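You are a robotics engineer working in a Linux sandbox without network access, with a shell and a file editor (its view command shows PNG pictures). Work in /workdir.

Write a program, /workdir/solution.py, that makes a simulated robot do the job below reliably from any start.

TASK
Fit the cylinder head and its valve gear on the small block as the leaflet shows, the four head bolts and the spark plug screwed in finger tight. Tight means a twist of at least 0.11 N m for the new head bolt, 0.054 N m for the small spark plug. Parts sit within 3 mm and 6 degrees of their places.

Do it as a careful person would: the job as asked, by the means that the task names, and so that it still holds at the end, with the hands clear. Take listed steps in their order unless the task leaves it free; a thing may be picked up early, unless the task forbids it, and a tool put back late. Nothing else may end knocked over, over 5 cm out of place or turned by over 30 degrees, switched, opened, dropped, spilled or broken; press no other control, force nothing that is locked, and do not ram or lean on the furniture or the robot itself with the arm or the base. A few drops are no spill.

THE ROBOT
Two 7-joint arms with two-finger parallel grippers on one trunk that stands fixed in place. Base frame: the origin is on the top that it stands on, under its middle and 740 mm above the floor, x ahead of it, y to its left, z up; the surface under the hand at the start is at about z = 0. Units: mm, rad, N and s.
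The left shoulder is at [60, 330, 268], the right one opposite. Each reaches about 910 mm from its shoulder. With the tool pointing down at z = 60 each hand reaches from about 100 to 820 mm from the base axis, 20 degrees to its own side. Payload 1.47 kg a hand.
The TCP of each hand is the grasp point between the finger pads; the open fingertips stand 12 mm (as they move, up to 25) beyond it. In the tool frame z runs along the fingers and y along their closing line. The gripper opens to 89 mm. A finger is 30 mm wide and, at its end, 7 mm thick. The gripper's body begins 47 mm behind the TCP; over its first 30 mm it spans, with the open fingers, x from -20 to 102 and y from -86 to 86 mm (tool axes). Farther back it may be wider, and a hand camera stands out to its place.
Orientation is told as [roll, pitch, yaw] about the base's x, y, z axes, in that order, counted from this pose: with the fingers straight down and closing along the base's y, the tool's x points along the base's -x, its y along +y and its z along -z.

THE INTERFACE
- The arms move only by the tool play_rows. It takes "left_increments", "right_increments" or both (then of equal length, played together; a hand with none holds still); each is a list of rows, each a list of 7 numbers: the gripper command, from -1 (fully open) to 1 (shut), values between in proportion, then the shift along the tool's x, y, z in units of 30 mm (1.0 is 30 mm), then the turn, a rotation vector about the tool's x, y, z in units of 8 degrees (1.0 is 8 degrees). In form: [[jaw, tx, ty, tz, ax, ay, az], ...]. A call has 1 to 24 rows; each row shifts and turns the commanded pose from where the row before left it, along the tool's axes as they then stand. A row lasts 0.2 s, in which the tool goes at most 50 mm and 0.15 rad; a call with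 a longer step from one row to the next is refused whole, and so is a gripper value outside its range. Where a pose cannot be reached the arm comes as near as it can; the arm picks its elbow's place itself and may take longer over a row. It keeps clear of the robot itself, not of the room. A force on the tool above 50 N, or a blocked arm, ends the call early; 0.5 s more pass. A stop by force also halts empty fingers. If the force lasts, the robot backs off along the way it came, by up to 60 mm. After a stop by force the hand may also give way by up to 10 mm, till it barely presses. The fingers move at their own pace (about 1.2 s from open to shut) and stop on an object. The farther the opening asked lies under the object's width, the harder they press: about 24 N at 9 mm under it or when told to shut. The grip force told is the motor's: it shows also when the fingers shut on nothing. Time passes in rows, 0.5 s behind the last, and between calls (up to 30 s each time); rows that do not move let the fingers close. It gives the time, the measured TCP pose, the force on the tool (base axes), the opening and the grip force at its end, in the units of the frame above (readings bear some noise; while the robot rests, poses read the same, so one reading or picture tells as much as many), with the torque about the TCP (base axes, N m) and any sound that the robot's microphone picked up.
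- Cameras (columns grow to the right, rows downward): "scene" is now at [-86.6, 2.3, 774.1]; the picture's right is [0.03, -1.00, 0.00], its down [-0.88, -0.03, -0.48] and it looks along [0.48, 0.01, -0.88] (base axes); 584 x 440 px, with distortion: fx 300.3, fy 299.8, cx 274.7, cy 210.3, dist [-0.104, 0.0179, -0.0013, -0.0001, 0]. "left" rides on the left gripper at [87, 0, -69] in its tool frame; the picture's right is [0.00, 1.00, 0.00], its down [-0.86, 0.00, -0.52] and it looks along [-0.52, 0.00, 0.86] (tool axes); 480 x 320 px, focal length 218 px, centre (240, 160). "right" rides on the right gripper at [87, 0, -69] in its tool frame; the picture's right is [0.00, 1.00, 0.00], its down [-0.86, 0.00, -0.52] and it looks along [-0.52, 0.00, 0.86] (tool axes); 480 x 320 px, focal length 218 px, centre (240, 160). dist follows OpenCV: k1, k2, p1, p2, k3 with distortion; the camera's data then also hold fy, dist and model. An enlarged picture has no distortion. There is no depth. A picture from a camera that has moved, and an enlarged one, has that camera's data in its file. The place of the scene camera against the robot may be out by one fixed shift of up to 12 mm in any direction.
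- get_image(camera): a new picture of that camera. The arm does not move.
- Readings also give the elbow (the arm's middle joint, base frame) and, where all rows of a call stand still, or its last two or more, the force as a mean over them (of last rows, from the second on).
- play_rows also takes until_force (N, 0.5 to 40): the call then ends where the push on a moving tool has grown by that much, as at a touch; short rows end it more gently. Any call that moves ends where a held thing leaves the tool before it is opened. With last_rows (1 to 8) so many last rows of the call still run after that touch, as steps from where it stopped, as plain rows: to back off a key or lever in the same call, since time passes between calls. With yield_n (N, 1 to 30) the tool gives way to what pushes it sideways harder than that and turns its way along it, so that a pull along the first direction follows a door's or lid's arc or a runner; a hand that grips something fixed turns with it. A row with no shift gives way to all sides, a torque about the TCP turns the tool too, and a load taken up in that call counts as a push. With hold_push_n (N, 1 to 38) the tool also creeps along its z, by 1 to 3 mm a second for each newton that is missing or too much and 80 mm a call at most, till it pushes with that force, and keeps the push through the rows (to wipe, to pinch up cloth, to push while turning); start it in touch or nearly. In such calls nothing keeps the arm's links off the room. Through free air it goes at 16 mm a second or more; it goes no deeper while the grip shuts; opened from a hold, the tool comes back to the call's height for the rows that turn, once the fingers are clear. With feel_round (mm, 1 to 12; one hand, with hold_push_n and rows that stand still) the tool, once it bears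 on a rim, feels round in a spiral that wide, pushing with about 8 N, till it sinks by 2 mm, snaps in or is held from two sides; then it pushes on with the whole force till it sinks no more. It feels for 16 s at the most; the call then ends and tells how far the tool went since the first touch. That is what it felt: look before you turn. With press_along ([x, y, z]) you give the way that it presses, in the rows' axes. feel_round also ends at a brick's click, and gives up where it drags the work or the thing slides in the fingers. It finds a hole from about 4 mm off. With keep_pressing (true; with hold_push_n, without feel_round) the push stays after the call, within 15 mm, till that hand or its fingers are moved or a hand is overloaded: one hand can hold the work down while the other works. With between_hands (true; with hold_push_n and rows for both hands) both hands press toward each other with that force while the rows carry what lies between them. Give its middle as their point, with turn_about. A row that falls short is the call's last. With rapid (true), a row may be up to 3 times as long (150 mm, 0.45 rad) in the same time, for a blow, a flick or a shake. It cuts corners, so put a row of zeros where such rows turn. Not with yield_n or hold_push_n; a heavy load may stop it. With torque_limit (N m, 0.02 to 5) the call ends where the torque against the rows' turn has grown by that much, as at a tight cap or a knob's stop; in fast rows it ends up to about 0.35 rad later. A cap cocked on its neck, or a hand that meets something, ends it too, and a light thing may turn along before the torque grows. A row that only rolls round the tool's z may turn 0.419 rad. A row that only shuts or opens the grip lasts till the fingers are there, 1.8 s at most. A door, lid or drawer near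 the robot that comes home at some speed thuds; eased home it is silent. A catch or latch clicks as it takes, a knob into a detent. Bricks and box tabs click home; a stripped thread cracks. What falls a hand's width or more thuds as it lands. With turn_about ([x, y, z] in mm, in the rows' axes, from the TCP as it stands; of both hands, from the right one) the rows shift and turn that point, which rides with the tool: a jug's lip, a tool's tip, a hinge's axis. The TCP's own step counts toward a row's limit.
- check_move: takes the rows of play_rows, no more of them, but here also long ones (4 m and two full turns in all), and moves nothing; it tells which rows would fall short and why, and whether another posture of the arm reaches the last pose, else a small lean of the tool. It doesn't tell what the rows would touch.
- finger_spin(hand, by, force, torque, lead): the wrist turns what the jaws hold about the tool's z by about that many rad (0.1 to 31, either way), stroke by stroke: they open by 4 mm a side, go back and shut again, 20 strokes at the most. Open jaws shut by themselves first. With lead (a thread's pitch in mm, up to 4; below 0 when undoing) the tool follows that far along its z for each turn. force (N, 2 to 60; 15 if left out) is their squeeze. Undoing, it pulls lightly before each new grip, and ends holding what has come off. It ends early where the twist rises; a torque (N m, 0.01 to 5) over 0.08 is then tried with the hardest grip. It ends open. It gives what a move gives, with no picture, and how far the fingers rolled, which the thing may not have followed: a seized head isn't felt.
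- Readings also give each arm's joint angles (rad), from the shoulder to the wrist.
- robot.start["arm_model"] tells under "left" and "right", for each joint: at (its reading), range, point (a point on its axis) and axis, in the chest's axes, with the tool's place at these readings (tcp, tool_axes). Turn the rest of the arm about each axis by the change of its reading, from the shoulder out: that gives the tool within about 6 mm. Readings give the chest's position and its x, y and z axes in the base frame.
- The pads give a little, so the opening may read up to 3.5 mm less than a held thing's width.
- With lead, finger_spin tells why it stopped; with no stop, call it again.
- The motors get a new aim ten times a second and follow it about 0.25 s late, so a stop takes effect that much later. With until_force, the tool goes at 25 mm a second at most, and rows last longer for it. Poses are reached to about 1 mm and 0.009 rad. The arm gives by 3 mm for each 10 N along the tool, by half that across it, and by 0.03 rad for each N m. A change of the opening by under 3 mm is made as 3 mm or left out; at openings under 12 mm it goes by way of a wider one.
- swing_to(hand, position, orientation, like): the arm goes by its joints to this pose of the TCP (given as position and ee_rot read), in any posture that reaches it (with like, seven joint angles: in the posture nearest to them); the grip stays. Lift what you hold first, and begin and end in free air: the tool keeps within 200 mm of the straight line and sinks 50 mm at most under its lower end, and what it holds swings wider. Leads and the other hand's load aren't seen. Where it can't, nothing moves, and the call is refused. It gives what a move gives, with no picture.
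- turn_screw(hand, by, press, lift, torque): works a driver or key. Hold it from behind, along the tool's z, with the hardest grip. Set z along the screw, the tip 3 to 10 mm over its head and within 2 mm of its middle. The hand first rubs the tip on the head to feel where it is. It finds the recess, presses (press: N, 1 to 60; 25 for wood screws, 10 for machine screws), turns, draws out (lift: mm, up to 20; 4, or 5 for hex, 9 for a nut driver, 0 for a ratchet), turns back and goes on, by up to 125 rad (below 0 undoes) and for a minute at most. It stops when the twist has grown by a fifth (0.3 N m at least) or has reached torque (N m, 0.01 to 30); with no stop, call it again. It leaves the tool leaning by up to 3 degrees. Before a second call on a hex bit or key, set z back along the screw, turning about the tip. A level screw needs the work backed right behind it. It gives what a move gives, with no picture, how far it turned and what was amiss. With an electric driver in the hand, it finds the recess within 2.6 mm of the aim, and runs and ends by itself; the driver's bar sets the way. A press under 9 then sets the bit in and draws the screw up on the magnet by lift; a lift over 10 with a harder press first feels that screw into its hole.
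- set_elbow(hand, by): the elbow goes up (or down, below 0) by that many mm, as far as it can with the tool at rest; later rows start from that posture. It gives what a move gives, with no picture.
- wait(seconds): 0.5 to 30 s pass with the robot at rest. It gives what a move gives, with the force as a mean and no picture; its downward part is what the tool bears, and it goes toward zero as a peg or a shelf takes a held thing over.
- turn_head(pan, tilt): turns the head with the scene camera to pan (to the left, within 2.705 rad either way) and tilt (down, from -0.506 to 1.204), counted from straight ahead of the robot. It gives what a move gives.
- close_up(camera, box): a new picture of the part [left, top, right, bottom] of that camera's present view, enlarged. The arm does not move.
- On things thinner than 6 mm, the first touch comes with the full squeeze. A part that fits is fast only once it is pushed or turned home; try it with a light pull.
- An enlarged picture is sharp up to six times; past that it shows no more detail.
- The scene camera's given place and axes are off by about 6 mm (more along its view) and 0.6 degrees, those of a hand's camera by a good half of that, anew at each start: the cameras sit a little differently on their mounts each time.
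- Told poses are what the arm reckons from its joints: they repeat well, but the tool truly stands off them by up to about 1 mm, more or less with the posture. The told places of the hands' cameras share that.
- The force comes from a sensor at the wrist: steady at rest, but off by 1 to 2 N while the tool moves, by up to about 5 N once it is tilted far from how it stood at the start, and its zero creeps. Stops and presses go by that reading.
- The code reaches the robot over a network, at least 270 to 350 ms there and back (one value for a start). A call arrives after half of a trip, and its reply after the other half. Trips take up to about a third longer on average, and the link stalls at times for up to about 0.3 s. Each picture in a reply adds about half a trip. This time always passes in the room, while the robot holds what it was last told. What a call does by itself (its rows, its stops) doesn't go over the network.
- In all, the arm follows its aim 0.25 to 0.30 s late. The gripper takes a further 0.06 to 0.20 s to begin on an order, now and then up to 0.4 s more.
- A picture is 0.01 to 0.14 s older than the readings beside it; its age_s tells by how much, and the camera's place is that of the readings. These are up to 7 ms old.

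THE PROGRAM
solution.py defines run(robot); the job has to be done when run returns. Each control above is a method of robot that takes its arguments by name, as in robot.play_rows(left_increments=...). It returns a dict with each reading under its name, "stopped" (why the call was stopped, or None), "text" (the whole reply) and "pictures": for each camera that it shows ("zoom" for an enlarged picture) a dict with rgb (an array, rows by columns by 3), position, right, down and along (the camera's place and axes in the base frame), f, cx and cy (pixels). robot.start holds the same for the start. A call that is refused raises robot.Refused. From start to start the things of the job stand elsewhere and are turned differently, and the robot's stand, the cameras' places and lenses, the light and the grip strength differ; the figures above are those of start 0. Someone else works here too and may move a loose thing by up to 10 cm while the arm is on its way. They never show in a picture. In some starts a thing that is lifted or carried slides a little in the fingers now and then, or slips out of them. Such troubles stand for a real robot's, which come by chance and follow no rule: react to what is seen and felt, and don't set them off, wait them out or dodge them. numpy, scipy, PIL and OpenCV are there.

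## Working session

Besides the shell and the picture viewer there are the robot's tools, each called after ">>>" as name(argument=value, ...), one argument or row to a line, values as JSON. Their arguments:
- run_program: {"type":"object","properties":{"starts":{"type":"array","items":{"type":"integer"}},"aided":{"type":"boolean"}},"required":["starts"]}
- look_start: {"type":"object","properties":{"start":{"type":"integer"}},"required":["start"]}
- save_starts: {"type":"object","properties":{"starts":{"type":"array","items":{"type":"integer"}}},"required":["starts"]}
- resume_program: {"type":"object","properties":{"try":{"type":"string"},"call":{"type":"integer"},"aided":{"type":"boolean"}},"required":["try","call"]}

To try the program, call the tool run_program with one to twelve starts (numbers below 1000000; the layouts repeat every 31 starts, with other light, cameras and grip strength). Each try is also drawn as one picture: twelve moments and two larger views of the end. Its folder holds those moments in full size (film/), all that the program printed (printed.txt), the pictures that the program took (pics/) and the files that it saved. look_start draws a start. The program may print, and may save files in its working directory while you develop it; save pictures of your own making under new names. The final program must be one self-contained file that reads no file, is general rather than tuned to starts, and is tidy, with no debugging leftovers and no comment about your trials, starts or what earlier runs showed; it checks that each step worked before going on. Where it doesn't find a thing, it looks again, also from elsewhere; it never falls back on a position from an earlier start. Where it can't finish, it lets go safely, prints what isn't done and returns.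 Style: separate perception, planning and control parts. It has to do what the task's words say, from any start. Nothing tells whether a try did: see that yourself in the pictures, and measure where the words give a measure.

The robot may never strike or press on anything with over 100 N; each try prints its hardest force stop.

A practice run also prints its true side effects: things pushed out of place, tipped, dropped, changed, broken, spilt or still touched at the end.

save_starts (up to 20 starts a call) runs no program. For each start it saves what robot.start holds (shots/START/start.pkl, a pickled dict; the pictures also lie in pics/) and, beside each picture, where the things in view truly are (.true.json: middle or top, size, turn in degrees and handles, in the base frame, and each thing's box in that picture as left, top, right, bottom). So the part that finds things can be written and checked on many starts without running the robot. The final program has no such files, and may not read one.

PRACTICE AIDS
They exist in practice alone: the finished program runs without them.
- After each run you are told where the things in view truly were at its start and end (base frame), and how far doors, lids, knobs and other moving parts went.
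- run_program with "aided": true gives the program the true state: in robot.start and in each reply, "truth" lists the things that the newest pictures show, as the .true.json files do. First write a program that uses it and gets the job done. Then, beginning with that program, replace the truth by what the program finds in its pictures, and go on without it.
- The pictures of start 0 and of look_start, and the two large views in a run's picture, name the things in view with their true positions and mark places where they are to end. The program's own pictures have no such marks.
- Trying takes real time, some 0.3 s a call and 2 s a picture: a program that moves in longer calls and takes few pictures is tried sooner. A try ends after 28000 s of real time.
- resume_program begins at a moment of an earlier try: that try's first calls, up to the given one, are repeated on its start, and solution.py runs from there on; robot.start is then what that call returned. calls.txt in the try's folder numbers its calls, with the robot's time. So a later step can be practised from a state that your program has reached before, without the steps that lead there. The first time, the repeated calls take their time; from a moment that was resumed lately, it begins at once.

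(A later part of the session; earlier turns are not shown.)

>>> run_program(
  starts=[48,41,21,22,23,24,25,26,27,28,29,30],
)

```text
start 48: the program ran to its end; ended at 2073 s after 917 calls; force stops 0; side effects: none; picture: runs/033_start48/film.png
truly, at the start (base frame, mm): head dowel middle [333.0, -127.0, 12.0], turned -6.0 degrees; head gasket middle [378.0, 224.0, 15.0], turned -109.0 degrees; small cylinder head middle [115.0, 54.0, 23.0], turned 92.0 degrees; valve spring middle [413.0, -385.0, 11.0], turned -82.0 degrees; bucket tappet middle [522.0, -278.0, 8.0], turned -66.0 degrees; valve spring middle [439.0, -50.0, 11.0], turned 34.0 degrees; bucket tappet middle [146.0, -40.0, 8.0], turned 144.0 degrees; short camshaft middle [87.0, 167.0, 17.0], turned 178.0 degrees; camshaft cap middle [418.0, 370.0, 7.0], turned -55.0 degrees; camshaft cap middle [217.0, 310.0, 7.0], turned -2.0 degrees; head washer middle [286.0, -193.0, 16.0], turned -127.0 degrees; head washer middle [236.0, -261.0, 16.0], turned -127.0 degrees; head washer middle [211.0, -295.0, 16.0], turned -127.0 degrees; new head bolt middle [450.0, -123.0, 49.0], turned -90.0 degrees; new head bolt middle [450.0, -171.0, 49.0], turned -73.0 degrees; new head bolt middle [450.0, -219.0, 49.0], turned -56.0 degrees
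truly, at the end (base frame, mm): head dowel middle [320.0, 75.0, 80.0], turned 11.0 degrees; head dowel middle [250.0, 6.0, 80.0], turned -29.0 degrees; head gasket middle [285.0, 30.0, 81.0], turned -90.0 degrees; small cylinder head middle [286.0, 29.0, 105.0], turned -90.0 degrees; bucket tappet middle [285.0, 16.0, 110.0], turned 21.0 degrees; valve spring middle [286.0, 44.0, 105.0], turned 65.0 degrees; bucket tappet middle [286.0, 43.0, 110.0], turned 164.0 degrees; short camshaft middle [285.0, 32.0, 128.0], turned -90.0 degrees; camshaft cap middle [286.0, 67.0, 135.0], turned -90.0 degrees; camshaft cap middle [285.0, -9.0, 135.0], turned -90.0 degrees; head washer middle [304.0, 68.0, 143.0], turned -58.0 degrees; head washer middle [265.0, -8.0, 143.0], turned -174.0 degrees; new head bolt middle [305.0, -8.0, 114.0], turned 12.0 degrees; new head bolt middle [265.0, -8.0, 114.0], turned 15.0 degrees; new head bolt middle [305.0, 68.0, 114.0], turned -44.0 degrees; new head bolt middle [265.0, 68.0, 114.0], turned -48.0 degrees
Trying again: the fingers missed the washer.
Trying again: the fingers missed the washer.

start 41: the program ran to its end; ended at 1460 s after 1003 calls; force stops 0; side effects: none; picture: runs/033_start41/film.png
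truly, at the start (base frame, mm): head dowel middle [445.0, -204.0, 12.0], turned -122.0 degrees; head dowel middle [472.0, -652.0, 12.0], turned 51.0 degrees; head gasket middle [431.0, 5.0, 15.0], turned -80.0 degrees; small cylinder head middle [123.0, -80.0, 23.0], turned 67.0 degrees; valve spring middle [197.0, -269.0, 11.0], turned -85.0 degrees; bucket tappet middle [560.0, -568.0, 8.0], turned -76.0 degrees; valve spring middle [238.0, -222.0, 11.0], turned 124.0 degrees; short camshaft middle [218.0, 208.0, 17.0], turned -117.0 degrees; camshaft cap middle [428.0, -138.0, 7.0], turned -151.0 degrees; camshaft cap middle [570.0, 122.0, 7.0], turned -8.0 degrees; head washer middle [430.0, -361.0, 16.0], turned -98.0 degrees; head washer middle [424.0, -403.0, 16.0], turned -98.0 degrees; head washer middle [418.0, -445.0, 16.0], turned -98.0 degrees; head washer middle [413.0, -486.0, 16.0], turned -98.0 degrees; new head bolt middle [498.0, -358.0, 49.0], turned -91.0 degrees; new head bolt middle [496.0, -406.0, 49.0], turned -74.0 degrees
truly, at the end (base frame, mm): head dowel middle [370.0, -175.0, 80.0], turned -12.0 degrees; head dowel middle [300.0, -244.0, 80.0], turned 106.0 degrees; head gasket middle [335.0, -220.0, 81.0], turned -90.0 degrees; small cylinder head middle [336.0, -220.0, 105.0], turned -90.0 degrees; bucket tappet middle [336.0, -206.0, 110.0], turned 45.0 degrees; bucket tappet middle [336.0, -234.0, 110.0], turned -179.0 degrees; short camshaft middle [68.0, -255.0, 17.0], turned -10.0 degrees; camshaft cap middle [428.0, -138.0, 7.0], turned -151.0 degrees; camshaft cap middle [570.0, 122.0, 7.0], turned -8.0 degrees; head washer middle [430.0, -361.0, 16.0], turned -98.0 degrees; head washer middle [424.0, -403.0, 16.0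], turned -98.0 degrees; head washer middle [418.0, -445.0, 16.0], turned -98.0 degrees; head washer middle [413.0, -486.0, 16.0], turned -98.0 degrees; new head bolt middle [498.0, -358.0, 49.0], turned -91.0 degrees; new head bolt middle [496.0, -406.0, 49.0], turned -74.0 degrees; new head bolt middle [495.0, -454.0, 49.0], turned -57.0 degrees
Trying again: the head slipped out of the fingers.
Trying again: the camshaft slipped out of the fingers.
Stopped: no camshaft is in sight. Not done: fit a camshaft; fit a cap; fit a cap; fit a washer; fit a washer; fit a washer; fit a washer; fit a bolt; fit a bolt; fit a bolt; fit a bolt; fit a plug.

start 21: the program ran to its end; ended at 2032 s after 827 calls; force stops 0; side effects: none; picture: runs/033_start21/film.png
truly, at the start (base frame, mm): head dowel middle [556.0, -576.0, 12.0], turned 176.0 degrees; head gasket middle [330.0, -39.0, 15.0], turned -90.0 degrees; small cylinder head middle [147.0, -71.0, 23.0], turned 157.0 degrees; valve spring middle [433.0, -259.0, 11.0], turned 164.0 degrees; bucket tappet middle [636.0, -454.0, 8.0], turned 75.0 degrees; valve spring middle [412.0, -38.0, 11.0], turned -21.0 degrees; short camshaft middle [403.0, 133.0, 26.0], turned -54.0 degrees; camshaft cap middle [111.0, 83.0, 7.0], turned 79.0 degrees; camshaft cap middle [552.0, 180.0, 7.0], turned 176.0 degrees; head washer middle [419.0, -424.0, 16.0], turned -85.0 degrees; head washer middle [423.0, -465.0, 16.0], turned -85.0 degrees; head washer middle [426.0, -507.0, 16.0], turned -85.0 degrees; head washer middle [430.0, -549.0, 16.0], turned -85.0 degrees; new head bolt middle [500.0, -373.0, 49.0], turned -90.0 degrees; new head bolt middle [500.0, -421.0, 49.0], turned -73.0 degrees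; new head bolt middle [500.0, -469.0, 49.0], turned -56.0 degrees
truly, at the end (base frame, mm): head dowel middle [300.0, -244.0, 80.0], turned 146.0 degrees; head gasket middle [335.0, -220.0, 81.0], turned -90.0 degrees; small cylinder head middle [335.0, -219.0, 105.0], turned -90.0 degrees; valve spring middle [336.0, -233.0, 105.0], turned -114.0 degrees; bucket tappet middle [335.0, -233.0, 110.0], turned -60.0 degrees; valve spring middle [336.0, -205.0, 105.0], turned 20.0 degrees; bucket tappet middle [336.0, -205.0, 110.0], turned -102.0 degrees; short camshaft middle [336.0, -216.0, 127.0], turned -90.0 degrees; camshaft cap middle [335.0, -258.0, 135.0], turned 90.0 degrees; camshaft cap middle [335.0, -182.0, 135.0], turned 91.0 degrees; head washer middle [355.0, -181.0, 143.0], turned -60.0 degrees; head washer middle [315.0, -182.0, 143.0], turned 115.0 degrees; head washer middle [315.0, -258.0, 143.0], turned -72.0 degrees; new head bolt middle [315.0, -182.0, 114.0], turned 13.0 degrees; new head bolt middle [355.0, -258.0, 114.0], turned -48.0 degrees; new head bolt middle [315.0, -258.0, 114.0], turned -46.0 degrees

start 22: the program ran to its end; ended at 1476 s after 716 calls; force stops 1, the hardest at 54 N; side effects: ch head is still touched; picture: runs/033_start22/film.png
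truly, at the start (base frame, mm): head dowel middle [234.0, -181.0, 12.0], turned -18.0 degrees; head gasket middle [351.0, 393.0, 15.0], turned -74.0 degrees; small cylinder head middle [206.0, 381.0, 23.0], turned 0.0 degrees; valve spring middle [310.0, 154.0, 11.0], turned -115.0 degrees; bucket tappet middle [398.0, 87.0, 8.0], turned 125.0 degrees; valve spring middle [105.0, -77.0, 11.0], turned -163.0 degrees; bucket tappet middle [462.0, -34.0, 8.0], turned 138.0 degrees; short camshaft middle [147.0, 210.0, 21.0], turned -58.0 degrees; camshaft cap middle [391.0, 505.0, 7.0], turned 82.0 degrees; camshaft cap middle [339.0, 293.0, 7.0], turned 96.0 degrees; head washer middle [322.0, 25.0, 16.0], turned -93.0 degrees; head washer middle [320.0, -17.0, 16.0], turned -93.0 degrees; head washer middle [317.0, -59.0, 16.0], turned -93.0 degrees; head washer middle [315.0, -101.0, 16.0], turned -93.0 degrees; new head bolt middle [396.0, 7.0, 49.0], turned -93.0 degrees; new head bolt middle [394.0, -41.0, 49.0], turned -76.0 degrees
truly, at the end (base frame, mm): head dowel middle [200.0, 156.0, 80.0], turned -56.0 degrees; head gasket middle [235.0, 180.0, 81.0], turned -89.0 degrees; small cylinder head middle [235.0, 181.0, 105.0], turned -90.0 degrees; valve spring middle [235.0, 167.0, 105.0], turned 156.0 degrees; bucket tappet middle [235.0, 195.0, 110.0], turned -172.0 degrees; bucket tappet middle [235.0, 167.0, 110.0], turned -77.0 degrees; short camshaft middle [132.0, 202.0, 17.0], turned -57.0 degrees; camshaft cap middle [391.0, 505.0, 7.0], turned 82.0 degrees; camshaft cap middle [339.0, 293.0, 7.0], turned 96.0 degrees; head washer middle [322.0, 25.0, 16.0], turned -93.0 degrees; head washer middle [320.0, -17.0, 16.0], turned -93.0 degrees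; head washer middle [317.0, -59.0, 16.0], turned -93.0 degrees; head washer middle [315.0, -101.0, 16.0], turned -93.0 degrees; new head bolt middle [396.0, 7.0, 49.0], turned -93.0 degrees; new head bolt middle [394.0, -41.0, 49.0], turned -76.0 degrees; new head bolt middle [391.0, -89.0, 49.0], turned -59.0 degrees
Trying again: the dowel has moved.
Trying again: the camshaft is not where it was.
Trying again: the fingers met something.
Trying again: the fingers met something.
Trying again: the fingers met something.
Trying again: the fingers met something.
Trying again: the fingers met something.
Trying again: the fingers met something.
Trying again: the right arm did not get through.
Trying again: no view of the camshaft.
Stopped: the camshaft could not be fitted. Not done: fit a camshaft; fit a cap; fit a cap; fit a washer; fit a washer; fit a washer; fit a washer; fit a bolt; fit a bolt; fit a bolt; fit a bolt; fit a plug.

start 23: the program ran to its end; ended at 1632 s after 1255 calls; force stops 0; side effects: none; picture: runs/033_start23/film.png
truly, at the start (base frame, mm): head dowel middle [444.0, -44.0, 12.0], turned 139.0 degrees; head dowel middle [269.0, -240.0, 12.0], turned -6.0 degrees; head gasket middle [311.0, 96.0, 15.0], turned -96.0 degrees; small cylinder head middle [159.0, -39.0, 23.0], turned 179.0 degrees; valve spring middle [434.0, -135.0, 11.0], turned 58.0 degrees; bucket tappet middle [491.0, -224.0, 8.0], turned 26.0 degrees; valve spring middle [219.0, -337.0, 11.0], turned -96.0 degrees; bucket tappet middle [344.0, -450.0, 8.0], turned -54.0 degrees; short camshaft middle [318.0, 349.0, 17.0], turned -162.0 degrees; camshaft cap middle [475.0, 301.0, 7.0], turned 135.0 degrees; camshaft cap middle [448.0, 112.0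, 7.0], turned -14.0 degrees; head washer middle [426.0, -300.0, 16.0], turned -91.0 degrees; head washer middle [425.0, -342.0, 16.0], turned -91.0 degrees; head washer middle [425.0, -384.0, 16.0], turned -91.0 degrees; head washer middle [424.0, -426.0, 16.0], turned -91.0 degrees; new head bolt middle [488.0, -279.0, 49.0], turned -87.0 degrees
truly, at the end (base frame, mm): head dowel middle [370.0, -75.0, 80.0], turned -146.0 degrees; head dowel middle [300.0, -145.0, 80.0], turned 11.0 degrees; head gasket middle [335.0, -120.0, 81.0], turned -90.0 degrees; small cylinder head middle [335.0, -121.0, 105.0], turned -90.0 degrees; valve spring middle [335.0, -108.0, 105.0], turned 158.0 degrees; bucket tappet middle [335.0, -135.0, 110.0], turned -16.0 degrees; bucket tappet middle [335.0, -107.0, 110.0], turned 68.0 degrees; short camshaft middle [336.0, -119.0, 127.0], turned -90.0 degrees; camshaft cap middle [336.0, -83.0, 135.0], turned 90.0 degrees; camshaft cap middle [336.0, -159.0, 135.0], turned -90.0 degrees; head washer middle [220.0, 104.0, 8.0], turned 130.0 degrees; head washer middle [356.0, -158.0, 143.0], turned 46.0 degrees; head washer middle [314.0, -159.0, 143.0], turned 135.0 degrees; head washer middle [355.0, -83.0, 143.0], turned 171.0 degrees; new head bolt middle [488.0, -279.0, 49.0], turned -87.0 degrees; new head bolt middle [490.0, -327.0, 49.0], turned -70.0 degrees
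Trying again: the spring has moved.
Trying again: the spring is not where it was.
Trying again: the fingers missed the washer.
Trying again: the fingers missed the washer.
Trying again: the washer slipped out of the fingers.
Stopped: no washer is in sight. Not done: fit a washer; fit a bolt; fit a bolt; fit a bolt; fit a bolt; fit a plug.

start 24: the program ran to its end; ended at 2120 s after 887 calls; force stops 0; side effects: none; picture: runs/033_start24/film.png
truly, at the start (base frame, mm): head dowel middle [331.0, -164.0, 12.0], turned -76.0 degrees; head dowel middle [253.0, -272.0, 12.0], turned -23.0 degrees; head gasket middle [449.0, 160.0, 15.0], turned -55.0 degrees; small cylinder head middle [164.0, -8.0, 23.0], turned 33.0 degrees; valve spring middle [461.0, -124.0, 11.0], turned -117.0 degrees; bucket tappet middle [476.0, -18.0, 8.0], turned 130.0 degrees; valve spring middle [421.0, -35.0, 11.0], turned 87.0 degrees; bucket tappet middle [198.0, -105.0, 8.0], turned 100.0 degrees; short camshaft middle [164.0, 190.0, 17.0], turned 166.0 degrees; camshaft cap middle [531.0, 337.0, 7.0], turned 126.0 degrees; camshaft cap middle [175.0, 142.0, 7.0], turned -121.0 degrees; head washer middle [439.0, -203.0, 16.0], turned -96.0 degrees; head washer middle [435.0, -245.0, 16.0], turned -96.0 degrees; head washer middle [431.0, -287.0, 16.0], turned -96.0 degrees; head washer middle [427.0, -328.0, 16.0], turned -96.0 degrees; new head bolt middle [500.0, -173.0, 49.0], turned -90.0 degrees
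truly, at the end (base frame, mm): head dowel middle [370.0, 25.0, 80.0], turned -56.0 degrees; head dowel middle [300.0, -44.0, 80.0], turned 11.0 degrees; head gasket middle [335.0, -19.0, 81.0], turned -90.0 degrees; small cylinder head middle [335.0, -19.0, 105.0], turned -90.0 degrees; valve spring middle [336.0, -5.0, 105.0], turned -127.0 degrees; bucket tappet middle [336.0, -33.0, 110.0], turned 104.0 degrees; valve spring middle [336.0, -33.0, 105.0], turned 175.0 degrees; bucket tappet middle [336.0, -5.0, 110.0], turned 137.0 degrees; short camshaft middle [335.0, -16.0, 127.0], turned -90.0 degrees; camshaft cap middle [336.0, -58.0, 135.0], turned -90.0 degrees; camshaft cap middle [336.0, 18.0, 135.0], turned -90.0 degrees; head washer middle [355.0, 18.0, 143.0], turned 29.0 degrees; head washer middle [315.0, -58.0, 143.0], turned 91.0 degrees; head washer middle [315.0, 18.0, 143.0], turned 167.0 degrees; head washer middle [354.0, -58.0, 143.0], turned -65.0 degrees; new head bolt middle [315.0, 18.0, 114.0], turned 11.0 degrees

start 25: the program ran to its end; ended at 1940 s after 845 calls; force stops 0; side effects: none; picture: runs/033_start25/film.png
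truly, at the start (base frame, mm): head dowel middle [442.0, -112.0, 12.0], turned 34.0 degrees; head dowel middle [230.0, -221.0, 12.0], turned -60.0 degrees; head gasket middle [449.0, 168.0, 15.0], turned -81.0 degrees; small cylinder head middle [309.0, 129.0, 23.0], turned -178.0 degrees; valve spring middle [453.0, -19.0, 11.0], turned -9.0 degrees; bucket tappet middle [327.0, -285.0, 8.0], turned -171.0 degrees; valve spring middle [385.0, -146.0, 11.0], turned -129.0 degrees; bucket tappet middle [288.0, -384.0, 8.0], turned 129.0 degrees; short camshaft middle [192.0, 272.0, 17.0], turned 87.0 degrees; camshaft cap middle [439.0, 378.0, 7.0], turned 73.0 degrees; camshaft cap middle [485.0, 283.0, 7.0], turned -5.0 degrees; head washer middle [406.0, -239.0, 16.0], turned -86.0 degrees; head washer middle [409.0, -281.0, 16.0], turned -86.0 degrees; head washer middle [412.0, -323.0, 16.0], turned -86.0 degrees; head washer middle [415.0, -365.0, 16.0], turned -86.0 degrees; new head bolt middle [492.0, -204.0, 49.0], turned -91.0 degrees
truly, at the end (base frame, mm): head dowel middle [370.0, 25.0, 80.0], turned 11.0 degrees; head dowel middle [300.0, -44.0, 80.0], turned -34.0 degrees; head gasket middle [335.0, -20.0, 81.0], turned -90.0 degrees; small cylinder head middle [336.0, -19.0, 105.0], turned -90.0 degrees; valve spring middle [336.0, -33.0, 105.0], turned 32.0 degrees; bucket tappet middle [336.0, -33.0, 110.0], turned -97.0 degrees; valve spring middle [335.0, -5.0, 105.0], turned -103.0 degrees; bucket tappet middle [336.0, -5.0, 110.0], turned -128.0 degrees; short camshaft middle [336.0, -17.0, 128.0], turned -90.0 degrees; camshaft cap middle [336.0, -58.0, 135.0], turned -89.0 degrees; camshaft cap middle [335.0, 17.0, 135.0], turned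 -89.0 degrees; head washer middle [354.0, 18.0, 143.0], turned -54.0 degrees; head washer middle [315.0, -58.0, 143.0], turned 177.0 degrees; new head bolt middle [315.0, 18.0, 114.0], turned 12.0 degrees; new head bolt middle [355.0, -58.0, 114.0], turned 12.0 degrees; new head bolt middle [315.0, -58.0, 114.0], turned 17.0 degrees
Trying again: the dowel is not where it was.
Trying again: the dowel has moved.

start 26: the program ran to its end; ended at 2232 s after 989 calls; force stops 0; side effects: none; picture: runs/033_start26/film.png
truly, at the start (base frame, mm): head dowel middle [518.0, -549.0, 12.0], turned 88.0 degrees; head dowel middle [329.0, -674.0, 12.0], turned 83.0 degrees; head gasket middle [318.0, -44.0, 15.0], turned -84.0 degrees; small cylinder head middle [59.0, -137.0, 23.0], turned 50.0 degrees; valve spring middle [604.0, -483.0, 11.0], turned 30.0 degrees; bucket tappet middle [367.0, -345.0, 8.0], turned -132.0 degrees; valve spring middle [379.0, -404.0, 11.0], turned 99.0 degrees; bucket tappet middle [268.0, -698.0, 8.0], turned 55.0 degrees; short camshaft middle [95.0, 133.0, 17.0], turned 173.0 degrees; camshaft cap middle [443.0, 145.0, 7.0], turned 170.0 degrees; camshaft cap middle [459.0, 46.0, 7.0], turned 170.0 degrees; head washer middle [316.0, -418.0, 16.0], turned -100.0 degrees; head washer middle [309.0, -459.0, 16.0], turned -100.0 degrees; head washer middle [301.0, -501.0, 16.0], turned -100.0 degrees; head washer middle [294.0, -542.0, 16.0], turned -100.0 degrees; new head bolt middle [440.0, -412.0, 49.0], turned -90.0 degrees
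truly, at the end (base frame, mm): head dowel middle [250.0, -294.0, 80.0], turned 146.0 degrees; head gasket middle [285.0, -270.0, 81.0], turned -90.0 degrees; small cylinder head middle [284.0, -269.0, 105.0], turned -90.0 degrees; bucket tappet middle [285.0, -284.0, 110.0], turned -27.0 degrees; bucket tappet middle [284.0, -255.0, 110.0], turned -161.0 degrees; short camshaft middle [284.0, -267.0, 127.0], turned -90.0 degrees; camshaft cap middle [285.0, -308.0, 135.0], turned -90.0 degrees; camshaft cap middle [284.0, -231.0, 135.0], turned -90.0 degrees; head washer middle [265.0, -232.0, 143.0], turned 60.0 degrees; head washer middle [265.0, -308.0, 143.0], turned 1.0 degrees; new head bolt middle [265.0, -232.0, 114.0], turned -44.0 degrees; new head bolt middle [305.0, -308.0, 114.0], turned -46.0 degrees; new head bolt middle [305.0, -232.0, 114.0], turned -43.0 degrees; new head bolt middle [265.0, -308.0, 114.0], turned 18.0 degrees; small spark plug middle [257.0, -270.0, 127.0], turned -28.0 degrees; dowel rack middle [156.0, -457.0, 9.0], turned -93.0 degrees
Trying again: the cap slipped out of the fingers.
Trying again: the bolt slipped out of the fingers.

start 27: the program ran to its end; ended at 1923 s after 824 calls; force stops 0; side effects: none; picture: runs/033_start27/film.png
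truly, at the start (base frame, mm): head dowel middle [597.0, -158.0, 12.0], turned -176.0 degrees; head dowel middle [471.0, 134.0, 12.0], turned 141.0 degrees; head gasket middle [341.0, 402.0, 15.0], turned -90.0 degrees; small cylinder head middle [182.0, 250.0, 23.0], turned -99.0 degrees; valve spring middle [421.0, 161.0, 11.0], turned -130.0 degrees; bucket tappet middle [250.0, 120.0, 8.0], turned -159.0 degrees; valve spring middle [461.0, 99.0, 11.0], turned 69.0 degrees; bucket tappet middle [468.0, 58.0, 8.0], turned 151.0 degrees; short camshaft middle [484.0, 537.0, 17.0], turned 45.0 degrees; camshaft cap middle [478.0, 662.0, 7.0], turned -1.0 degrees; camshaft cap middle [486.0, 260.0, 7.0], turned 127.0 degrees; head washer middle [389.0, 15.0, 16.0], turned -92.0 degrees; head washer middle [388.0, -27.0, 16.0], turned -92.0 degrees; head washer middle [387.0, -69.0, 16.0], turned -92.0 degrees; head washer middle [385.0, -111.0, 16.0], turned -92.0 degrees; new head bolt middle [493.0, -6.0, 49.0], turned -91.0 degrees
truly, at the end (base frame, mm): head dowel middle [300.0, 156.0, 80.0], turned -176.0 degrees; head dowel middle [370.0, 225.0, 80.0], turned -159.0 degrees; head gasket middle [335.0, 180.0, 81.0], turned -90.0 degrees; small cylinder head middle [335.0, 180.0, 105.0], turned -90.0 degrees; valve spring middle [335.0, 165.0, 105.0], turned -26.0 degrees; bucket tappet middle [335.0, 165.0, 110.0], turned 99.0 degrees; valve spring middle [336.0, 194.0, 105.0], turned 83.0 degrees; bucket tappet middle [335.0, 193.0, 110.0], turned -15.0 degrees; short camshaft middle [336.0, 182.0, 127.0], turned -90.0 degrees; camshaft cap middle [335.0, 218.0, 135.0], turned -90.0 degrees; camshaft cap middle [335.0, 141.0, 135.0], turned 90.0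 degrees; head washer middle [315.0, 142.0, 143.0], turned -1.0 degrees; head washer middle [315.0, 218.0, 143.0], turned 108.0 degrees; head washer middle [355.0, 141.0, 143.0], turned -1.0 degrees; head washer middle [355.0, 218.0, 143.0], turned -62.0 degrees; new head bolt middle [315.0, 218.0, 114.0], turned -45.0 degrees

start 28: the program ran to its end; ended at 1367 s after 986 calls; force stops 0; side effects: none; picture: runs/033_start28/film.png
truly, at the start (base frame, mm): head dowel middle [449.0, -448.0, 12.0], turned -7.0 degrees; head dowel middle [266.0, -204.0, 12.0], turned 0.0 degrees; head gasket middle [392.0, 163.0, 15.0], turned -98.0 degrees; small cylinder head middle [166.0, 129.0, 23.0], turned -29.0 degrees; valve spring middle [444.0, -1.0, 11.0], turned -93.0 degrees; bucket tappet middle [484.0, -28.0, 8.0], turned -15.0 degrees; valve spring middle [209.0, -390.0, 11.0], turned 39.0 degrees; bucket tappet middle [606.0, -286.0, 8.0], turned 150.0 degrees; short camshaft middle [458.0, 420.0, 17.0], turned 130.0 degrees; camshaft cap middle [606.0, 303.0, 7.0], turned -99.0 degrees; camshaft cap middle [229.0, 288.0, 7.0], turned 87.0 degrees; head washer middle [439.0, -169.0, 16.0], turned -92.0 degrees; head washer middle [438.0, -211.0, 16.0], turned -92.0 degrees; head washer middle [436.0, -253.0, 16.0], turned -92.0 degrees; head washer middle [435.0, -295.0, 16.0], turned -92.0 degrees; new head bolt middle [500.0, -173.0, 49.0], turned -90.0 degrees
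truly, at the end (base frame, mm): head dowel middle [370.0, 25.0, 80.0], turned 56.0 degrees; head dowel middle [300.0, -44.0, 80.0], turned 35.0 degrees; head gasket middle [335.0, -20.0, 81.0], turned -90.0 degrees; small cylinder head middle [335.0, -19.0, 105.0], turned -90.0 degrees; valve spring middle [335.0, -5.0, 105.0], turned -6.0 degrees; bucket tappet middle [335.0, -33.0, 110.0], turned -60.0 degrees; bucket tappet middle [336.0, -5.0, 110.0], turned -45.0 degrees; short camshaft middle [335.0, -8.0, 134.0], turned -90.0 degrees; camshaft cap middle [606.0, 303.0, 7.0], turned -99.0 degrees; camshaft cap middle [229.0, 288.0, 7.0], turned 87.0 degrees; head washer middle [439.0, -169.0, 16.0], turned -92.0 degrees; head washer middle [438.0, -211.0, 16.0], turned -92.0 degrees; head washer middle [436.0, -253.0, 16.0], turned -92.0 degrees; head washer middle [435.0, -295.0, 16.0], turned -92.0 degrees; new head bolt middle [500.0, -173.0, 49.0], turned -90.0 degrees; new head bolt middle [500.0, -221.0, 49.0], turned -73.0 degrees
Trying again: the camshaft slipped out of the fingers.
Stopped: no camshaft is in sight. Not done: fit a camshaft; fit a cap; fit a cap; fit a washer; fit a washer; fit a washer; fit a washer; fit a bolt; fit a bolt; fit a bolt; fit a bolt; fit a plug.

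start 29: the program ran to its end; ended at 2183 s after 1008 calls; force stops 0; side effects: none; picture: runs/033_start29/film.png
truly, at the start (base frame, mm): head dowel middle [616.0, -348.0, 12.0], turned -104.0 degrees; head gasket middle [474.0, -17.0, 15.0], turned -93.0 degrees; small cylinder head middle [183.0, 18.0, 23.0], turned -131.0 degrees; valve spring middle [135.0, -232.0, 11.0], turned 16.0 degrees; bucket tappet middle [462.0, -524.0, 8.0], turned -8.0 degrees; valve spring middle [439.0, -218.0, 11.0], turned 61.0 degrees; short camshaft middle [328.0, 183.0, 26.0], turned -93.0 degrees; camshaft cap middle [467.0, 202.0, 7.0], turned 57.0 degrees; camshaft cap middle [168.0, 217.0, 7.0], turned -155.0 degrees; head washer middle [432.0, -296.0, 16.0], turned -93.0 degrees; head washer middle [430.0, -338.0, 16.0], turned -93.0 degrees; head washer middle [428.0, -380.0, 16.0], turned -93.0 degrees; head washer middle [426.0, -422.0, 16.0], turned -93.0 degrees; new head bolt middle [500.0, -273.0, 49.0], turned -90.0 degrees; new head bolt middle [500.0, -321.0, 49.0], turned -73.0 degrees; new head bolt middle [500.0, -369.0, 49.0], turned -56.0 degrees
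truly, at the end (base frame, mm): head dowel middle [300.0, -144.0, 80.0], turned 34.0 degrees; head gasket middle [335.0, -120.0, 81.0], turned -90.0 degrees; small cylinder head middle [336.0, -120.0, 105.0], turned -90.0 degrees; bucket tappet middle [335.0, -106.0, 110.0], turned 109.0 degrees; valve spring middle [336.0, -106.0, 105.0], turned 159.0 degrees; bucket tappet middle [336.0, -133.0, 110.0], turned 90.0 degrees; short camshaft middle [335.0, -117.0, 127.0], turned -90.0 degrees; camshaft cap middle [335.0, -81.0, 135.0], turned 90.0 degrees; camshaft cap middle [335.0, -158.0, 135.0], turned -90.0 degrees; head washer middle [355.0, -158.0, 143.0], turned 115.0 degrees; head washer middle [315.0, -82.0, 143.0], turned -47.0 degrees; head washer middle [315.0, -158.0, 143.0], turned 128.0 degrees; new head bolt middle [315.0, -82.0, 114.0], turned 14.0 degrees; new head bolt middle [355.0, -158.0, 114.0], turned -47.0 degrees; new head bolt middle [315.0, -158.0, 114.0], turned 16.0 degrees; new head bolt middle [355.0, -82.0, 114.0], turned 15.0 degrees

start 30: the program ran to its end; ended at 2191 s after 989 calls; force stops 0; side effects: none; picture: runs/033_start30/film.png
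truly, at the start (base frame, mm): head dowel middle [372.0, -204.0, 12.0], turned 35.0 degrees; head dowel middle [435.0, -345.0, 12.0], turned 179.0 degrees; head gasket middle [437.0, 316.0, 15.0], turned -79.0 degrees; small cylinder head middle [143.0, 93.0, 23.0], turned 117.0 degrees; valve spring middle [440.0, 203.0, 11.0], turned 151.0 degrees; bucket tappet middle [229.0, -47.0, 8.0], turned -113.0 degrees; valve spring middle [467.0, 8.0, 11.0], turned 31.0 degrees; bucket tappet middle [132.0, -111.0, 8.0], turned -173.0 degrees; short camshaft middle [310.0, 209.0, 24.0], turned -115.0 degrees; camshaft cap middle [227.0, 331.0, 7.0], turned -119.0 degrees; camshaft cap middle [413.0, 69.0, 7.0], turned -170.0 degrees; head washer middle [425.0, -58.0, 16.0], turned -93.0 degrees; head washer middle [423.0, -100.0, 16.0], turned -93.0 degrees; head washer middle [421.0, -142.0, 16.0], turned -93.0 degrees; head washer middle [419.0, -184.0, 16.0], turned -93.0 degrees; new head bolt middle [494.0, -78.0, 49.0], turned -93.0 degrees
truly, at the end (base frame, mm): head dowel middle [300.0, 56.0, 80.0], turned -124.0 degrees; head gasket middle [335.0, 80.0, 81.0], turned -90.0 degrees; small cylinder head middle [335.0, 79.0, 105.0], turned -90.0 degrees; valve spring middle [335.0, 93.0, 105.0], turned 111.0 degrees; bucket tappet middle [335.0, 93.0, 110.0], turned -141.0 degrees; valve spring middle [335.0, 65.0, 105.0], turned 91.0 degrees; bucket tappet middle [336.0, 66.0, 110.0], turned -162.0 degrees; short camshaft middle [336.0, 82.0, 127.0], turned -90.0 degrees; camshaft cap middle [336.0, 118.0, 135.0], turned -90.0 degrees; camshaft cap middle [335.0, 42.0, 135.0], turned -90.0 degrees; head washer middle [355.0, 42.0, 143.0], turned 60.0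 degrees; head washer middle [315.0, 42.0, 143.0], turned 62.0 degrees; head washer middle [315.0, 118.0, 143.0], turned 125.0 degrees; new head bolt middle [355.0, 42.0, 114.0], turned -109.0 degrees; new head bolt middle [355.0, 118.0, 114.0], turned -104.0 degrees; new head bolt middle [315.0, 42.0, 114.0], turned -104.0 degrees
Trying again: the gasket slipped out of the fingers.
Trying again: the head has moved.
Trying again: the head is not where it was.
Trying again: the fingers met something.
Trying again: the washer slipped out of the fingers.
Trying again: the washer slipped out of the fingers.
```

```bash
cd /workdir/runs; for s in 41 28; do echo "== $s"; awk '/examined.*camshaft/{f=1} f' 033_start$s/log.txt | cut -c1-210 | head -24; done; echo == 22;  awk '/placed.*tappet/{n++} n>=2' 033_start22/log.txt | cut -c1-230 | head -60
```

```text
== 41
 418   656  696   examined #146 camshaft [218.  208.6  18.1] roll-164.1
 440   729  786   examined #154 camshaft [218.  207.5  17.8] roll-162.0
 442   729  823 way camshaft right lean45 hold1 tw86 open18 g[-52. -35. -18.] crowd0 seat tilt37
 446   772  828   confirmed #155 [218.  207.5  17.8]
 453   782  832   gripped #156 camshaft [218.  208.1  18.1] w6.1 F[-0.8  0.1 -0.5]
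 455   784  833   lifted #157 camshaft [218.6 207.6  47.4] w6.1 F[ 0.   0.5 -3.3]
 457   790  837   entry #158 camshaft [ 334.  -216.5  162. ] w6.1 F[-0.2 -0.5 -2.4]
 460   794  840   entry #160 camshaft [ 335.3 -217.3  161.6] w6.1 F[-0.2 -0.5 -2.6]
 466   806  889   lowered left=6.7 aside[-0.2  0.6]
 467   809  916    play_rows r ['hold_push_n', 'feel_round', 'press_along'] at[ 309. -165.  159.] STOP=stopped in row 10 (right hand): it sank and bears again, or is held from two sides; the commanded pose is n
 468   811  932   lowered left=0.5 aside[-2.5  1. ]
 487   840  963   placed #168 camshaft off[-0.7  0.3  0.6] roll-75.8 AGAIN
 504   871  984   examined #176 camshaft [ 336.1 -216.7  127.4] roll-74.9
 506   871  989 way camshaft right lean-35 hold1 tw-30 open18 g[-52. -25.  30.] crowd13 seat tilt40
 509   887  992   confirmed #177 [ 336.1 -216.7  127.4]
 514   895 1005   gripped #178 camshaft [ 336.2 -216.3  127.1] w6.1 F[-0.7  0.4 -0.7]
 516   897 1015   lifted #179 camshaft [ 336.2 -216.5  157.7] w6.1 F[-0.2  0.6 -3. ]
 517   899 1018    play_rows r [] at[ 354. -164.  219.] STOP=stopped in row 5 (right hand): the held thing left the tool; the commanded pose is now the measured one | 
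 517   899 1018 SETBACK the camshaft slipped out of the fingers
 539   935 1049 SEEK camshaft [ 336. -217.  185.] False []
 545   941 1052   NOT SEEN #192 camshaft
 680  1056 1140 SURVEY missing [('camshaft', 1)]
 764  1168 1220 SURVEY missing [('camshaft', 1)]
 908  1313 1312 SURVEY missing [('camshaft', 1)]
== 28
 374   572  622   examined #132 camshaft [457.9 421.1  17.3] roll-157.6
 376   572  664 way camshaft left lean45 hold1 tw38 open18 g[-52. -36. -15.] crowd0 seat tilt38
 379   611  667   confirmed #133 [457.9 421.1  17.3]
 383   617  669   gripped #134 camshaft [458.2 420.8  17.3] w6.0 F[ 0.4  0.3 -0.1]
 385   619  670   lifted #135 camshaft [458.  421.3  47. ] w6.0 F[ 0.3  0.4 -2.4]
 388   629  676   entry #136 camshaft [335.1 -14.2 160.8] w6.0 F[ 0.4 -0.1 -2.3]
 391   633  679   entry #138 camshaft [334.9 -14.6 160.5] w6.0 F[ 0.2  0.  -2.4]
 393   638  696   lowered left=-0.2 aside[-0.8 -0.5]
 411   659  738   placed #146 camshaft off[-0.5  0.5  0.7] roll-71.3 AGAIN
 429   691  761   examined #154 camshaft [335.9 -14.7 128. ] roll-71.5
 431   691  768 way camshaft left lean-35 hold1 tw44 open18 g[-52. -23.  31.] crowd8 seat tilt36
 434   704  770   confirmed #155 [335.9 -14.7 128. ]
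 439   712  778   gripped #156 camshaft [335.7 -14.9 127.7] w6.0 F[ 0.  -0.7  0.1]
 441   714  788   lifted #157 camshaft [335.6 -13.7 157.5] w6.0 F[ 0.3  0.1 -2.4]
 443   719  791   entry #158 camshaft [334.3 -14.9 161. ] w6.0 F[ 0.6  0.2 -2.3]
 444   719  792   SLID #159 [-1.6 -0.2  3. ] [-0.  -0.1  0. ]
 446   722  794   entry #160 camshaft [335.1 -15.1 160.9] w6.0 F[ 0.1  0.1 -2.4]
 448   728  812   lowered left=-2.6 aside[ 0.2 -0.7]
 467   753  841   placed #168 camshaft off[ 0.3 -0.1  1. ] roll4.2 AGAIN
 485   783  860   examined #176 camshaft [335.3 -15.3 127.7] roll4.7
 487   783  862 way camshaft left lean0 hold0 tw47 open18 g[-52.   3.  37.] crowd0 seat tilt5
 490   793  864   confirmed #177 [335.3 -15.3 127.7]
 496   802  872   gripped #178 camshaft [335.1 -15.1 127.7] w6.0 F[0.6 0.1 0.4]
 498   804  882   lifted #179 camshaft [334.6 -15.1 158.1] w6.0 F[ 0.4  0.2 -2.2]
== 22
 427   672  707   placed #140 tappet off[-0.3  0.3  0. ] roll0.0 ok
 445   710  772   examined #148 camshaft [147.3 210.3  21.1] roll-0.4
 445   710  789 DRAG camshaft left from[147. 210.  21.] by[-43. -25.   0.] tilt24
 449   738  798   confirmed #149 [147.3 210.3  21.1]
 455   748  802   lowered left=2.7 aside[-0.4 -1.5]
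 473   772  832 SEEK camshaft [105. 186.  21.] True [array([132., 202.,  17.])]
 473   772  832 SETBACK the camshaft is not where it was
 483   806  858   studied #161 True [131.7 201.7  16.6] tilt7
 496   826  873   examined #168 camshaft [131.8 201.8  16.7] roll46.8
 496   826  878 DRAG camshaft left from[132. 202.  17.] by[-31. -52.   0.] tilt12
 500   846  885   confirmed #169 [131.8 201.8  16.7]
 502   851  887   lowered left=7.9 aside[ 0.6 -0.8]
 503   852  887 SETBACK the fingers met something
 513   877  913   studied #172 True [132.  202.   16.7] tilt47
 526   895  929   examined #179 camshaft [132.  202.1  16.7] roll47.5
 526   895  942 DRAG camshaft left from[132. 202.  17.] by[-31. -51.   0.] tilt12
 529   915  949   confirmed #180 [132.  202.1  16.7]
 530   918  950    play_rows l ['until_force'] at[126. 194.  52.] STOP=stopped in row 5 (left hand): the force on the tool changed by as much as was asked; the commanded pose now lies on the row's line, as far along as the tool go
 531   921  951   lowered left=8.4 aside[-0.3 -0.2]
 532   922  952 SETBACK the fingers met something
 543   953  985   studied #183 True [131.5 201.8  16.7] tilt48
 556   973 1000   examined #190 camshaft [131.7 201.9  16.9] roll47.8
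 556   973 1032 DRAG camshaft left from[132. 202.  17.] by[-28. -10.   0.] tilt24
 560  1003 1041   confirmed #191 [131.7 201.9  16.9]
 562  1008 1042   lowered left=7.5 aside[-0.3 -0.9]
 563  1009 1043 SETBACK the fingers met something
 573  1046 1082   studied #194 True [131.7 201.9  16.9] tilt48
 586  1064 1100   examined #201 camshaft [131.7 202.1  17.1] roll45.3
 586  1064 1121 DRAG camshaft left from[132. 202.  17.] by[ -20. -108.    0.] tilt12
 590  1100 1132   confirmed #202 [131.7 202.1  17.1]
 594  1106 1134    play_rows l ['until_force'] at[126. 203.  56.] STOP=stopped in row 6 (left hand): the force on the tool changed by as much as was asked; the commanded pose now lies on the row's line, as far along as the tool go
 595  1108 1135   lowered left=8.3 aside[-0.4 -0.1]
 596  1110 1136 SETBACK the fingers met something
 607  1152 1179   studied #205 True [132.2 202.   17.1] tilt46
 620  1171 1195   examined #212 camshaft [131.8 202.   16.9] roll45.8
 620  1171 1233 DRAG camshaft left from[132. 202.  17.] by[-23. -19.   0.] tilt24
 623  1206 1243   confirmed #213 [131.8 202.   16.9]
 625  1211 1244    play_rows l ['until_force'] at[130. 197.  53.] STOP=stopped in row 6 (left hand): the force on the tool changed by as much as was asked; the commanded pose now lies on the row's line, as far along as the tool go
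 626  1213 1245   lowered left=7.4 aside[-0.1 -1. ]
 627  1214 1246 SETBACK the fingers met something
 638  1259 1294   studied #216 True [131.9 201.8  16.9] tilt46
 651  1280 1309   examined #223 camshaft [131.9 202.   16.8] roll47.5
 651  1280 1335 DRAG camshaft left from[132. 202.  17.] by[-26. -43.   0.] tilt24
 655  1319 1344   confirmed #224 [131.9 202.   16.8]
 658  1326 1347   lowered left=7.0 aside[ 0.3 -0.5]
 659  1328 1348 SETBACK the fingers met something
 664  1365 1387    check_move r [] at[ 200. -629.  400.] STOP=None | right hand would fall short: row 17, 18, 19 (row 17: the arm would meet the other arm; short by 9.0 mm and 0.017 rad; another posture of the arm reaches the last
 665  1365 1387    check_move r [] at[ 200. -629.  400.] STOP=None | right hand would fall short: row 19 (row 19: the arm would meet the other arm; short by 11.0 mm and 0.035 rad; no clear posture reaches the last pose from here; 
 666  1365 1388    check_move r [] at[ 200. -629.  400.] STOP=None | right hand would fall short: row 18 (row 18: the arm would meet the other arm; short by 65.0 mm and 0.175 rad; no clear posture reaches the last pose from here; 
 667  1365 1389    check_move r [] at[ 200. -629.  400.] STOP=None | right hand would fall short: row 17 (row 17: the arm would meet the other arm; short by 37.0 mm and 0.087 rad; no clear posture reaches the last pose from here; 
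 675  1378 1393    check_move r [] at[154. 139. 266.] STOP=None | right hand would fall short: row 5 (row 5: the arm would meet the other arm; short by 8.0 mm and 0.14 rad; another posture of the arm reaches the last pose)
 678  1380 1398   studied #227 True [131.4 201.2  16.8] tilt48
 691  1394 1409   examined #234 camshaft [131.7 200.7  18. ] roll47.2
 691  1394 1434 DRAG camshaft right from[132. 201.  18.] by[ -21. -108.    0.] tilt12
 693  1430 1443    play_rows r [] at[158. 161. 132.] STOP=None | right hand out of reach, approached as far as the arm can: row 21 (row 21: the arm would meet the other arm; short by 3.0 mm and 0.087 rad)
 694  1431 1443    play_rows r [] at[157. 162. 132.] STOP=None | right hand out of reach, approached as far as the arm can: row 1 (row 1: the arm would meet the other arm; short by 25.0 mm and 0.0 rad)
 695  1432 1444    play_rows r [] at[157. 161. 132.] STOP=None | right hand out of reach, approached as far as the arm can: row 1 (row 1: the arm would meet the other arm; short by 25.0 mm and 0.0 rad)
 696  1434 1444    play_rows r [] at[157. 162. 132.] STOP=None | right hand out of reach, approached as far as the arm can: row 1 (row 1: the arm would meet the other arm; short by 6.0 mm and 0.122 rad)
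 697  1435 1445    play_rows r [] at[157. 162. 132.] STOP=None | right hand out of reach, approached as far as the arm can: row 1 (row 1: the arm would meet the other arm; short by 25.0 mm and 0.0 rad)
 698  1436 1445    play_rows r [] at[157. 162. 132.] STOP=None | right hand out of reach, approached as far as the arm can: row 1 (row 1: the arm would meet the other arm; short by 25.0 mm and 0.0 rad)
```

```bash
cd /workdir/runs; echo == 23; awk '/examined.*washer/{f=1} f' 033_start23/log.txt | cut -c1-200 | grep -v "confirmed\|lowered\|entry"; echo == 48; awk '/examined.*washer/{f=1} f' 033_start48/log.txt | cut -c1-200 | grep -v "confirmed\|lowered\|entry" | head -32; for s in 48 41 21 22 23 24 25 26 27 28 29 30; do echo $s $(tail -1 033_start$s/log.txt | cut -c1-30) $(grep -c SURVEY 033_start$s/log.txt) $(grep bearings 033_start$s/log.txt | sed 's/.*missing//'); done
```

```text
== 23
 582   858  834   examined #202 washer [ 423.9 -425.4   15.8]
 584   858  837 way washer right lean0 hold1 tw-121 open30 g[ 0.  0. 24.] crowd5 seat tilt0
 590   868  842   gripped #204 washer [ 424.3 -425.9   15.8] w18.0 F[0.6 0.3 4.3]
 592   870  843   lifted #205 washer [ 422.8 -425.8   45.1] w18.0 F[ 0.3  0.1 -0.8]
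 606   893  888   placed #208 washer off[ 0.2 -0.3  0. ] roll0.0 ok
 611   906  893   examined #209 washer [ 421.1 -379.9   15.8]
 613   906  895 way washer right lean0 hold1 tw143 open30 g[-4. -4. 24.] crowd8 seat tilt0
 618   922  900    play_rows r ['until_force'] at[ 425. -384.   39.] STOP=stopped in row 10 (right hand): the force on the tool changed by as much as was asked; the commanded pose now lies on the row'
 620   924  902   gripped #211 washer [ 421.5 -379.5   15.8] w18.0 F[1.2 0.3 1.5]
 622   926  903   lifted #212 washer [ 420.8 -379.7   45. ] w18.0 F[ 0.7 -0.1 -0.3]
 632   942  928   placed #215 washer off[-0.5 -1.4  0. ] roll0.0 ok
 636   949  933   examined #216 washer [ 421.7 -338.8   15.8]
 638   949  935 way washer right lean0 hold1 tw-133 open30 g[-7.  7. 24.] crowd9 seat tilt0
 649   968  944   gripped #218 washer [ 422.2 -339.2   15.8] w18.0 F[2.  0.6 2. ]
 651   970  945   lifted #219 washer [ 421.  -339.7   44.9] w18.0 F[ 0.7  0.  -0.8]
 661   986  971   placed #222 washer off[-0.1  0.4  0. ] roll0.0 ok
 665   994  975   examined #223 washer [ 421.7 -296.5   15.8]
 667   994  977 way washer right lean0 hold1 tw9 open30 g[ 0.  0. 24.] crowd15 seat tilt0
 676  1011  984   gripped #225 washer [ 421.7 -296.7   15.8] w17.2 F[0.4 0.8 3.3]
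 678  1013  986   lifted #226 washer [ 420.1 -296.9   44.4] w17.2 F[ 0.7  0.  -0.6]
 689  1029 1020   placed #229 washer off[-1.8  1.1  0. ] roll0.0 AGAIN
 693  1036 1028   examined #230 washer [315.7 -78.5 143.5]
 695  1036 1036 way washer right lean12 hold1 tw-14 open30 g[ 0.  0. 27.] crowd21 seat tilt12
 705  1054 1061 SETBACK the fingers missed the washer
 727  1077 1072 SEEK washer [316. -78. 143.] True [array([314., -75., 144.])]
 734  1097 1081   examined #243 washer [315.1 -75.8 143.7]
 736  1097 1085 way washer left lean0 hold0 tw58 open30 g[ 0.  0. 24.] crowd58 seat tilt0
 746  1115 1123 SETBACK the fingers missed the washer
 759  1127 1131 SEEK washer [315. -76. 144.] True [array([273.,  40.,   2.])]
 769  1146 1140   studied #255 True [273.   38.4   1.5] tilt0
 769  1146 1140   examined #255 washer [273.   38.4   1.5]
 771  1146 1142 way washer left lean-24 hold1 tw-51 open30 g[-0. -1. 28.] crowd104 seat tilt24
 781  1165 1149   gripped #257 washer [273.6  38.2   1.5] w16.1 F[ 0.  -0.6  6.3]
 783  1167 1150   lifted #258 washer [273.1  39.9  30. ] w16.1 F[ 0.4 -0.7 -0.1]
 784  1169 1151    play_rows l [] at[273.  38. 140.] STOP=stopped in row 4 (left hand): the held thing left the tool; the commanded pose is now the measured one | 
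 784  1169 1151 SETBACK the washer slipped out of the fingers
 797  1178 1158 SEEK washer [274.  40. 112.] False []
 932  1289 1234 SURVEY missing [('washer', 1)]
1015  1378 1284 SURVEY missing [('washer', 1)]
1160  1515 1358 SURVEY missing [('washer', 1)]
1243  1601 1402 SURVEY missing [('washer', 1)]
1252  1621 1410 DEFEAT no washer is in sight
1255  1632 1414 END ['fit a washer', 'fit a bolt', 'fit a bolt', 'fit a bolt', 'fit a bolt', 'fit a plug']
== 48
 550   823  935   examined #189 washer [ 285.9 -193.4   15.8]
 552   823  936 way washer left lean0 hold0 tw-60 open30 g[ 0.  0. 24.] crowd5 seat tilt0
 560   835  941   gripped #191 washer [ 285.7 -193.3   15.8] w17.9 F[-0.5  0.6 -0.6]
 562   837  942   lifted #192 washer [ 285.8 -193.6   45.8] w17.9 F[-1.1  0.5 -0.8]
 573   852  977   placed #195 washer off[-0.1  0.5  0. ] roll0.0 ok
 579   867  983   examined #196 washer [ 260.3 -226.8   15.8]
 581   867  984 way washer right lean0 hold0 tw26 open30 g[ 0.  0. 24.] crowd5 seat tilt0
 590   880  988   gripped #198 washer [ 260.4 -226.8   15.8] w17.9 F[ 0.   0.1 -0.1]
 592   882  989   lifted #199 washer [ 259.9 -226.7   46. ] w17.9 F[ 0.1  0.  -0.3]
 605   899 1012   placed #202 washer off[ 0.3 -0.8  0. ] roll0.0 ok
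 609   905 1015   examined #203 washer [ 235.2 -260.7   15.8]
 611   905 1017 way washer right lean0 hold0 tw31 open30 g[-5.  0. 24.] crowd5 seat tilt0
 618   916 1021   gripped #205 washer [ 235.  -260.6   15.8] w17.9 F[ 0.1  0.  -0.1]
 620   918 1022   lifted #206 washer [ 234.4 -260.7   45.4] w17.9 F[ 0.1  0.  -0.3]
 630   933 1047   placed #209 washer off[ 0.3 -0.4  0. ] roll0.0 ok
 634   941 1051   examined #210 washer [ 209.7 -294.7   15.8]
 636   941 1052 way washer right lean24 hold0 tw-140 open30 g[-1.  0. 28.] crowd5 seat tilt24
 644   956 1057 SETBACK the fingers missed the washer
 657   968 1064 SEEK washer [ 210. -295.   16.] True [array([ 208., -298.,   16.])]
 661   975 1067   examined #220 washer [ 208.3 -298.1   15.8]
 663   975 1068 way washer right lean-12 hold0 tw-12 open30 g[ 0.  0. 27.] crowd5 seat tilt12
 672   991 1073 SETBACK the fingers missed the washer
 685  1001 1081 SEEK washer [ 208. -298.   16.] True [array([ 207., -303.,   16.])]
 692  1024 1089   examined #230 washer [ 207.6 -302.5   15.8]
 694  1024 1090 way washer left lean-24 hold0 tw77 open30 g[ 1.  0. 28.] crowd5 seat tilt24
 703  1037 1094   gripped #232 washer [ 207.6 -302.3   15.8] w16.9 F[-0.9  0.7  0.2]
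 705  1039 1096   lifted #233 washer [ 208.2 -301.7   45.2] w16.9 F[-0.8  0.1 -0.6]
 718  1060 1123   placed #236 washer off[0.2 0.1 0. ] roll0.0 ok
 722  1067 1126   examined #237 bolt [ 449.9 -219.2   48.5]
 724  1067 1126 way bolt left lean0 hold0 tw-25 open26 g[  0.   0. 102.] crowd0 seat tilt0
 732  1078 1131   gripped #239 bolt [ 449.7 -219.2   48.5] w14.0 F[-0.2  0.1 -0.4]
 734  1081 1132   lifted #240 bolt [ 449.6 -218.6  114.6] w14.0 F[-0.5 -0.1 -0.9]
48 917 2073 1832 END [] 0 []
41 1003 1460 1387 END ['fit a ca 4 []
21 827 2032 1669 END [] 0 []
22 716 1476 1546 END ['fit a ca 0 []
23 1255 1632 1414 END ['fit a wa 4 []
24 887 2120 1839 END [] 0 []
25 845 1940 1763 END [] 0 []
26 989 2232 2054 END [] 0 []
27 824 1923 1660 END [] 0 []
28 986 1367 1278 END ['fit a ca 4 []
29 1008 2183 1790 END [] 1 [('dowel', 1)]
30 989 2191 1860 END [] 0 []
```

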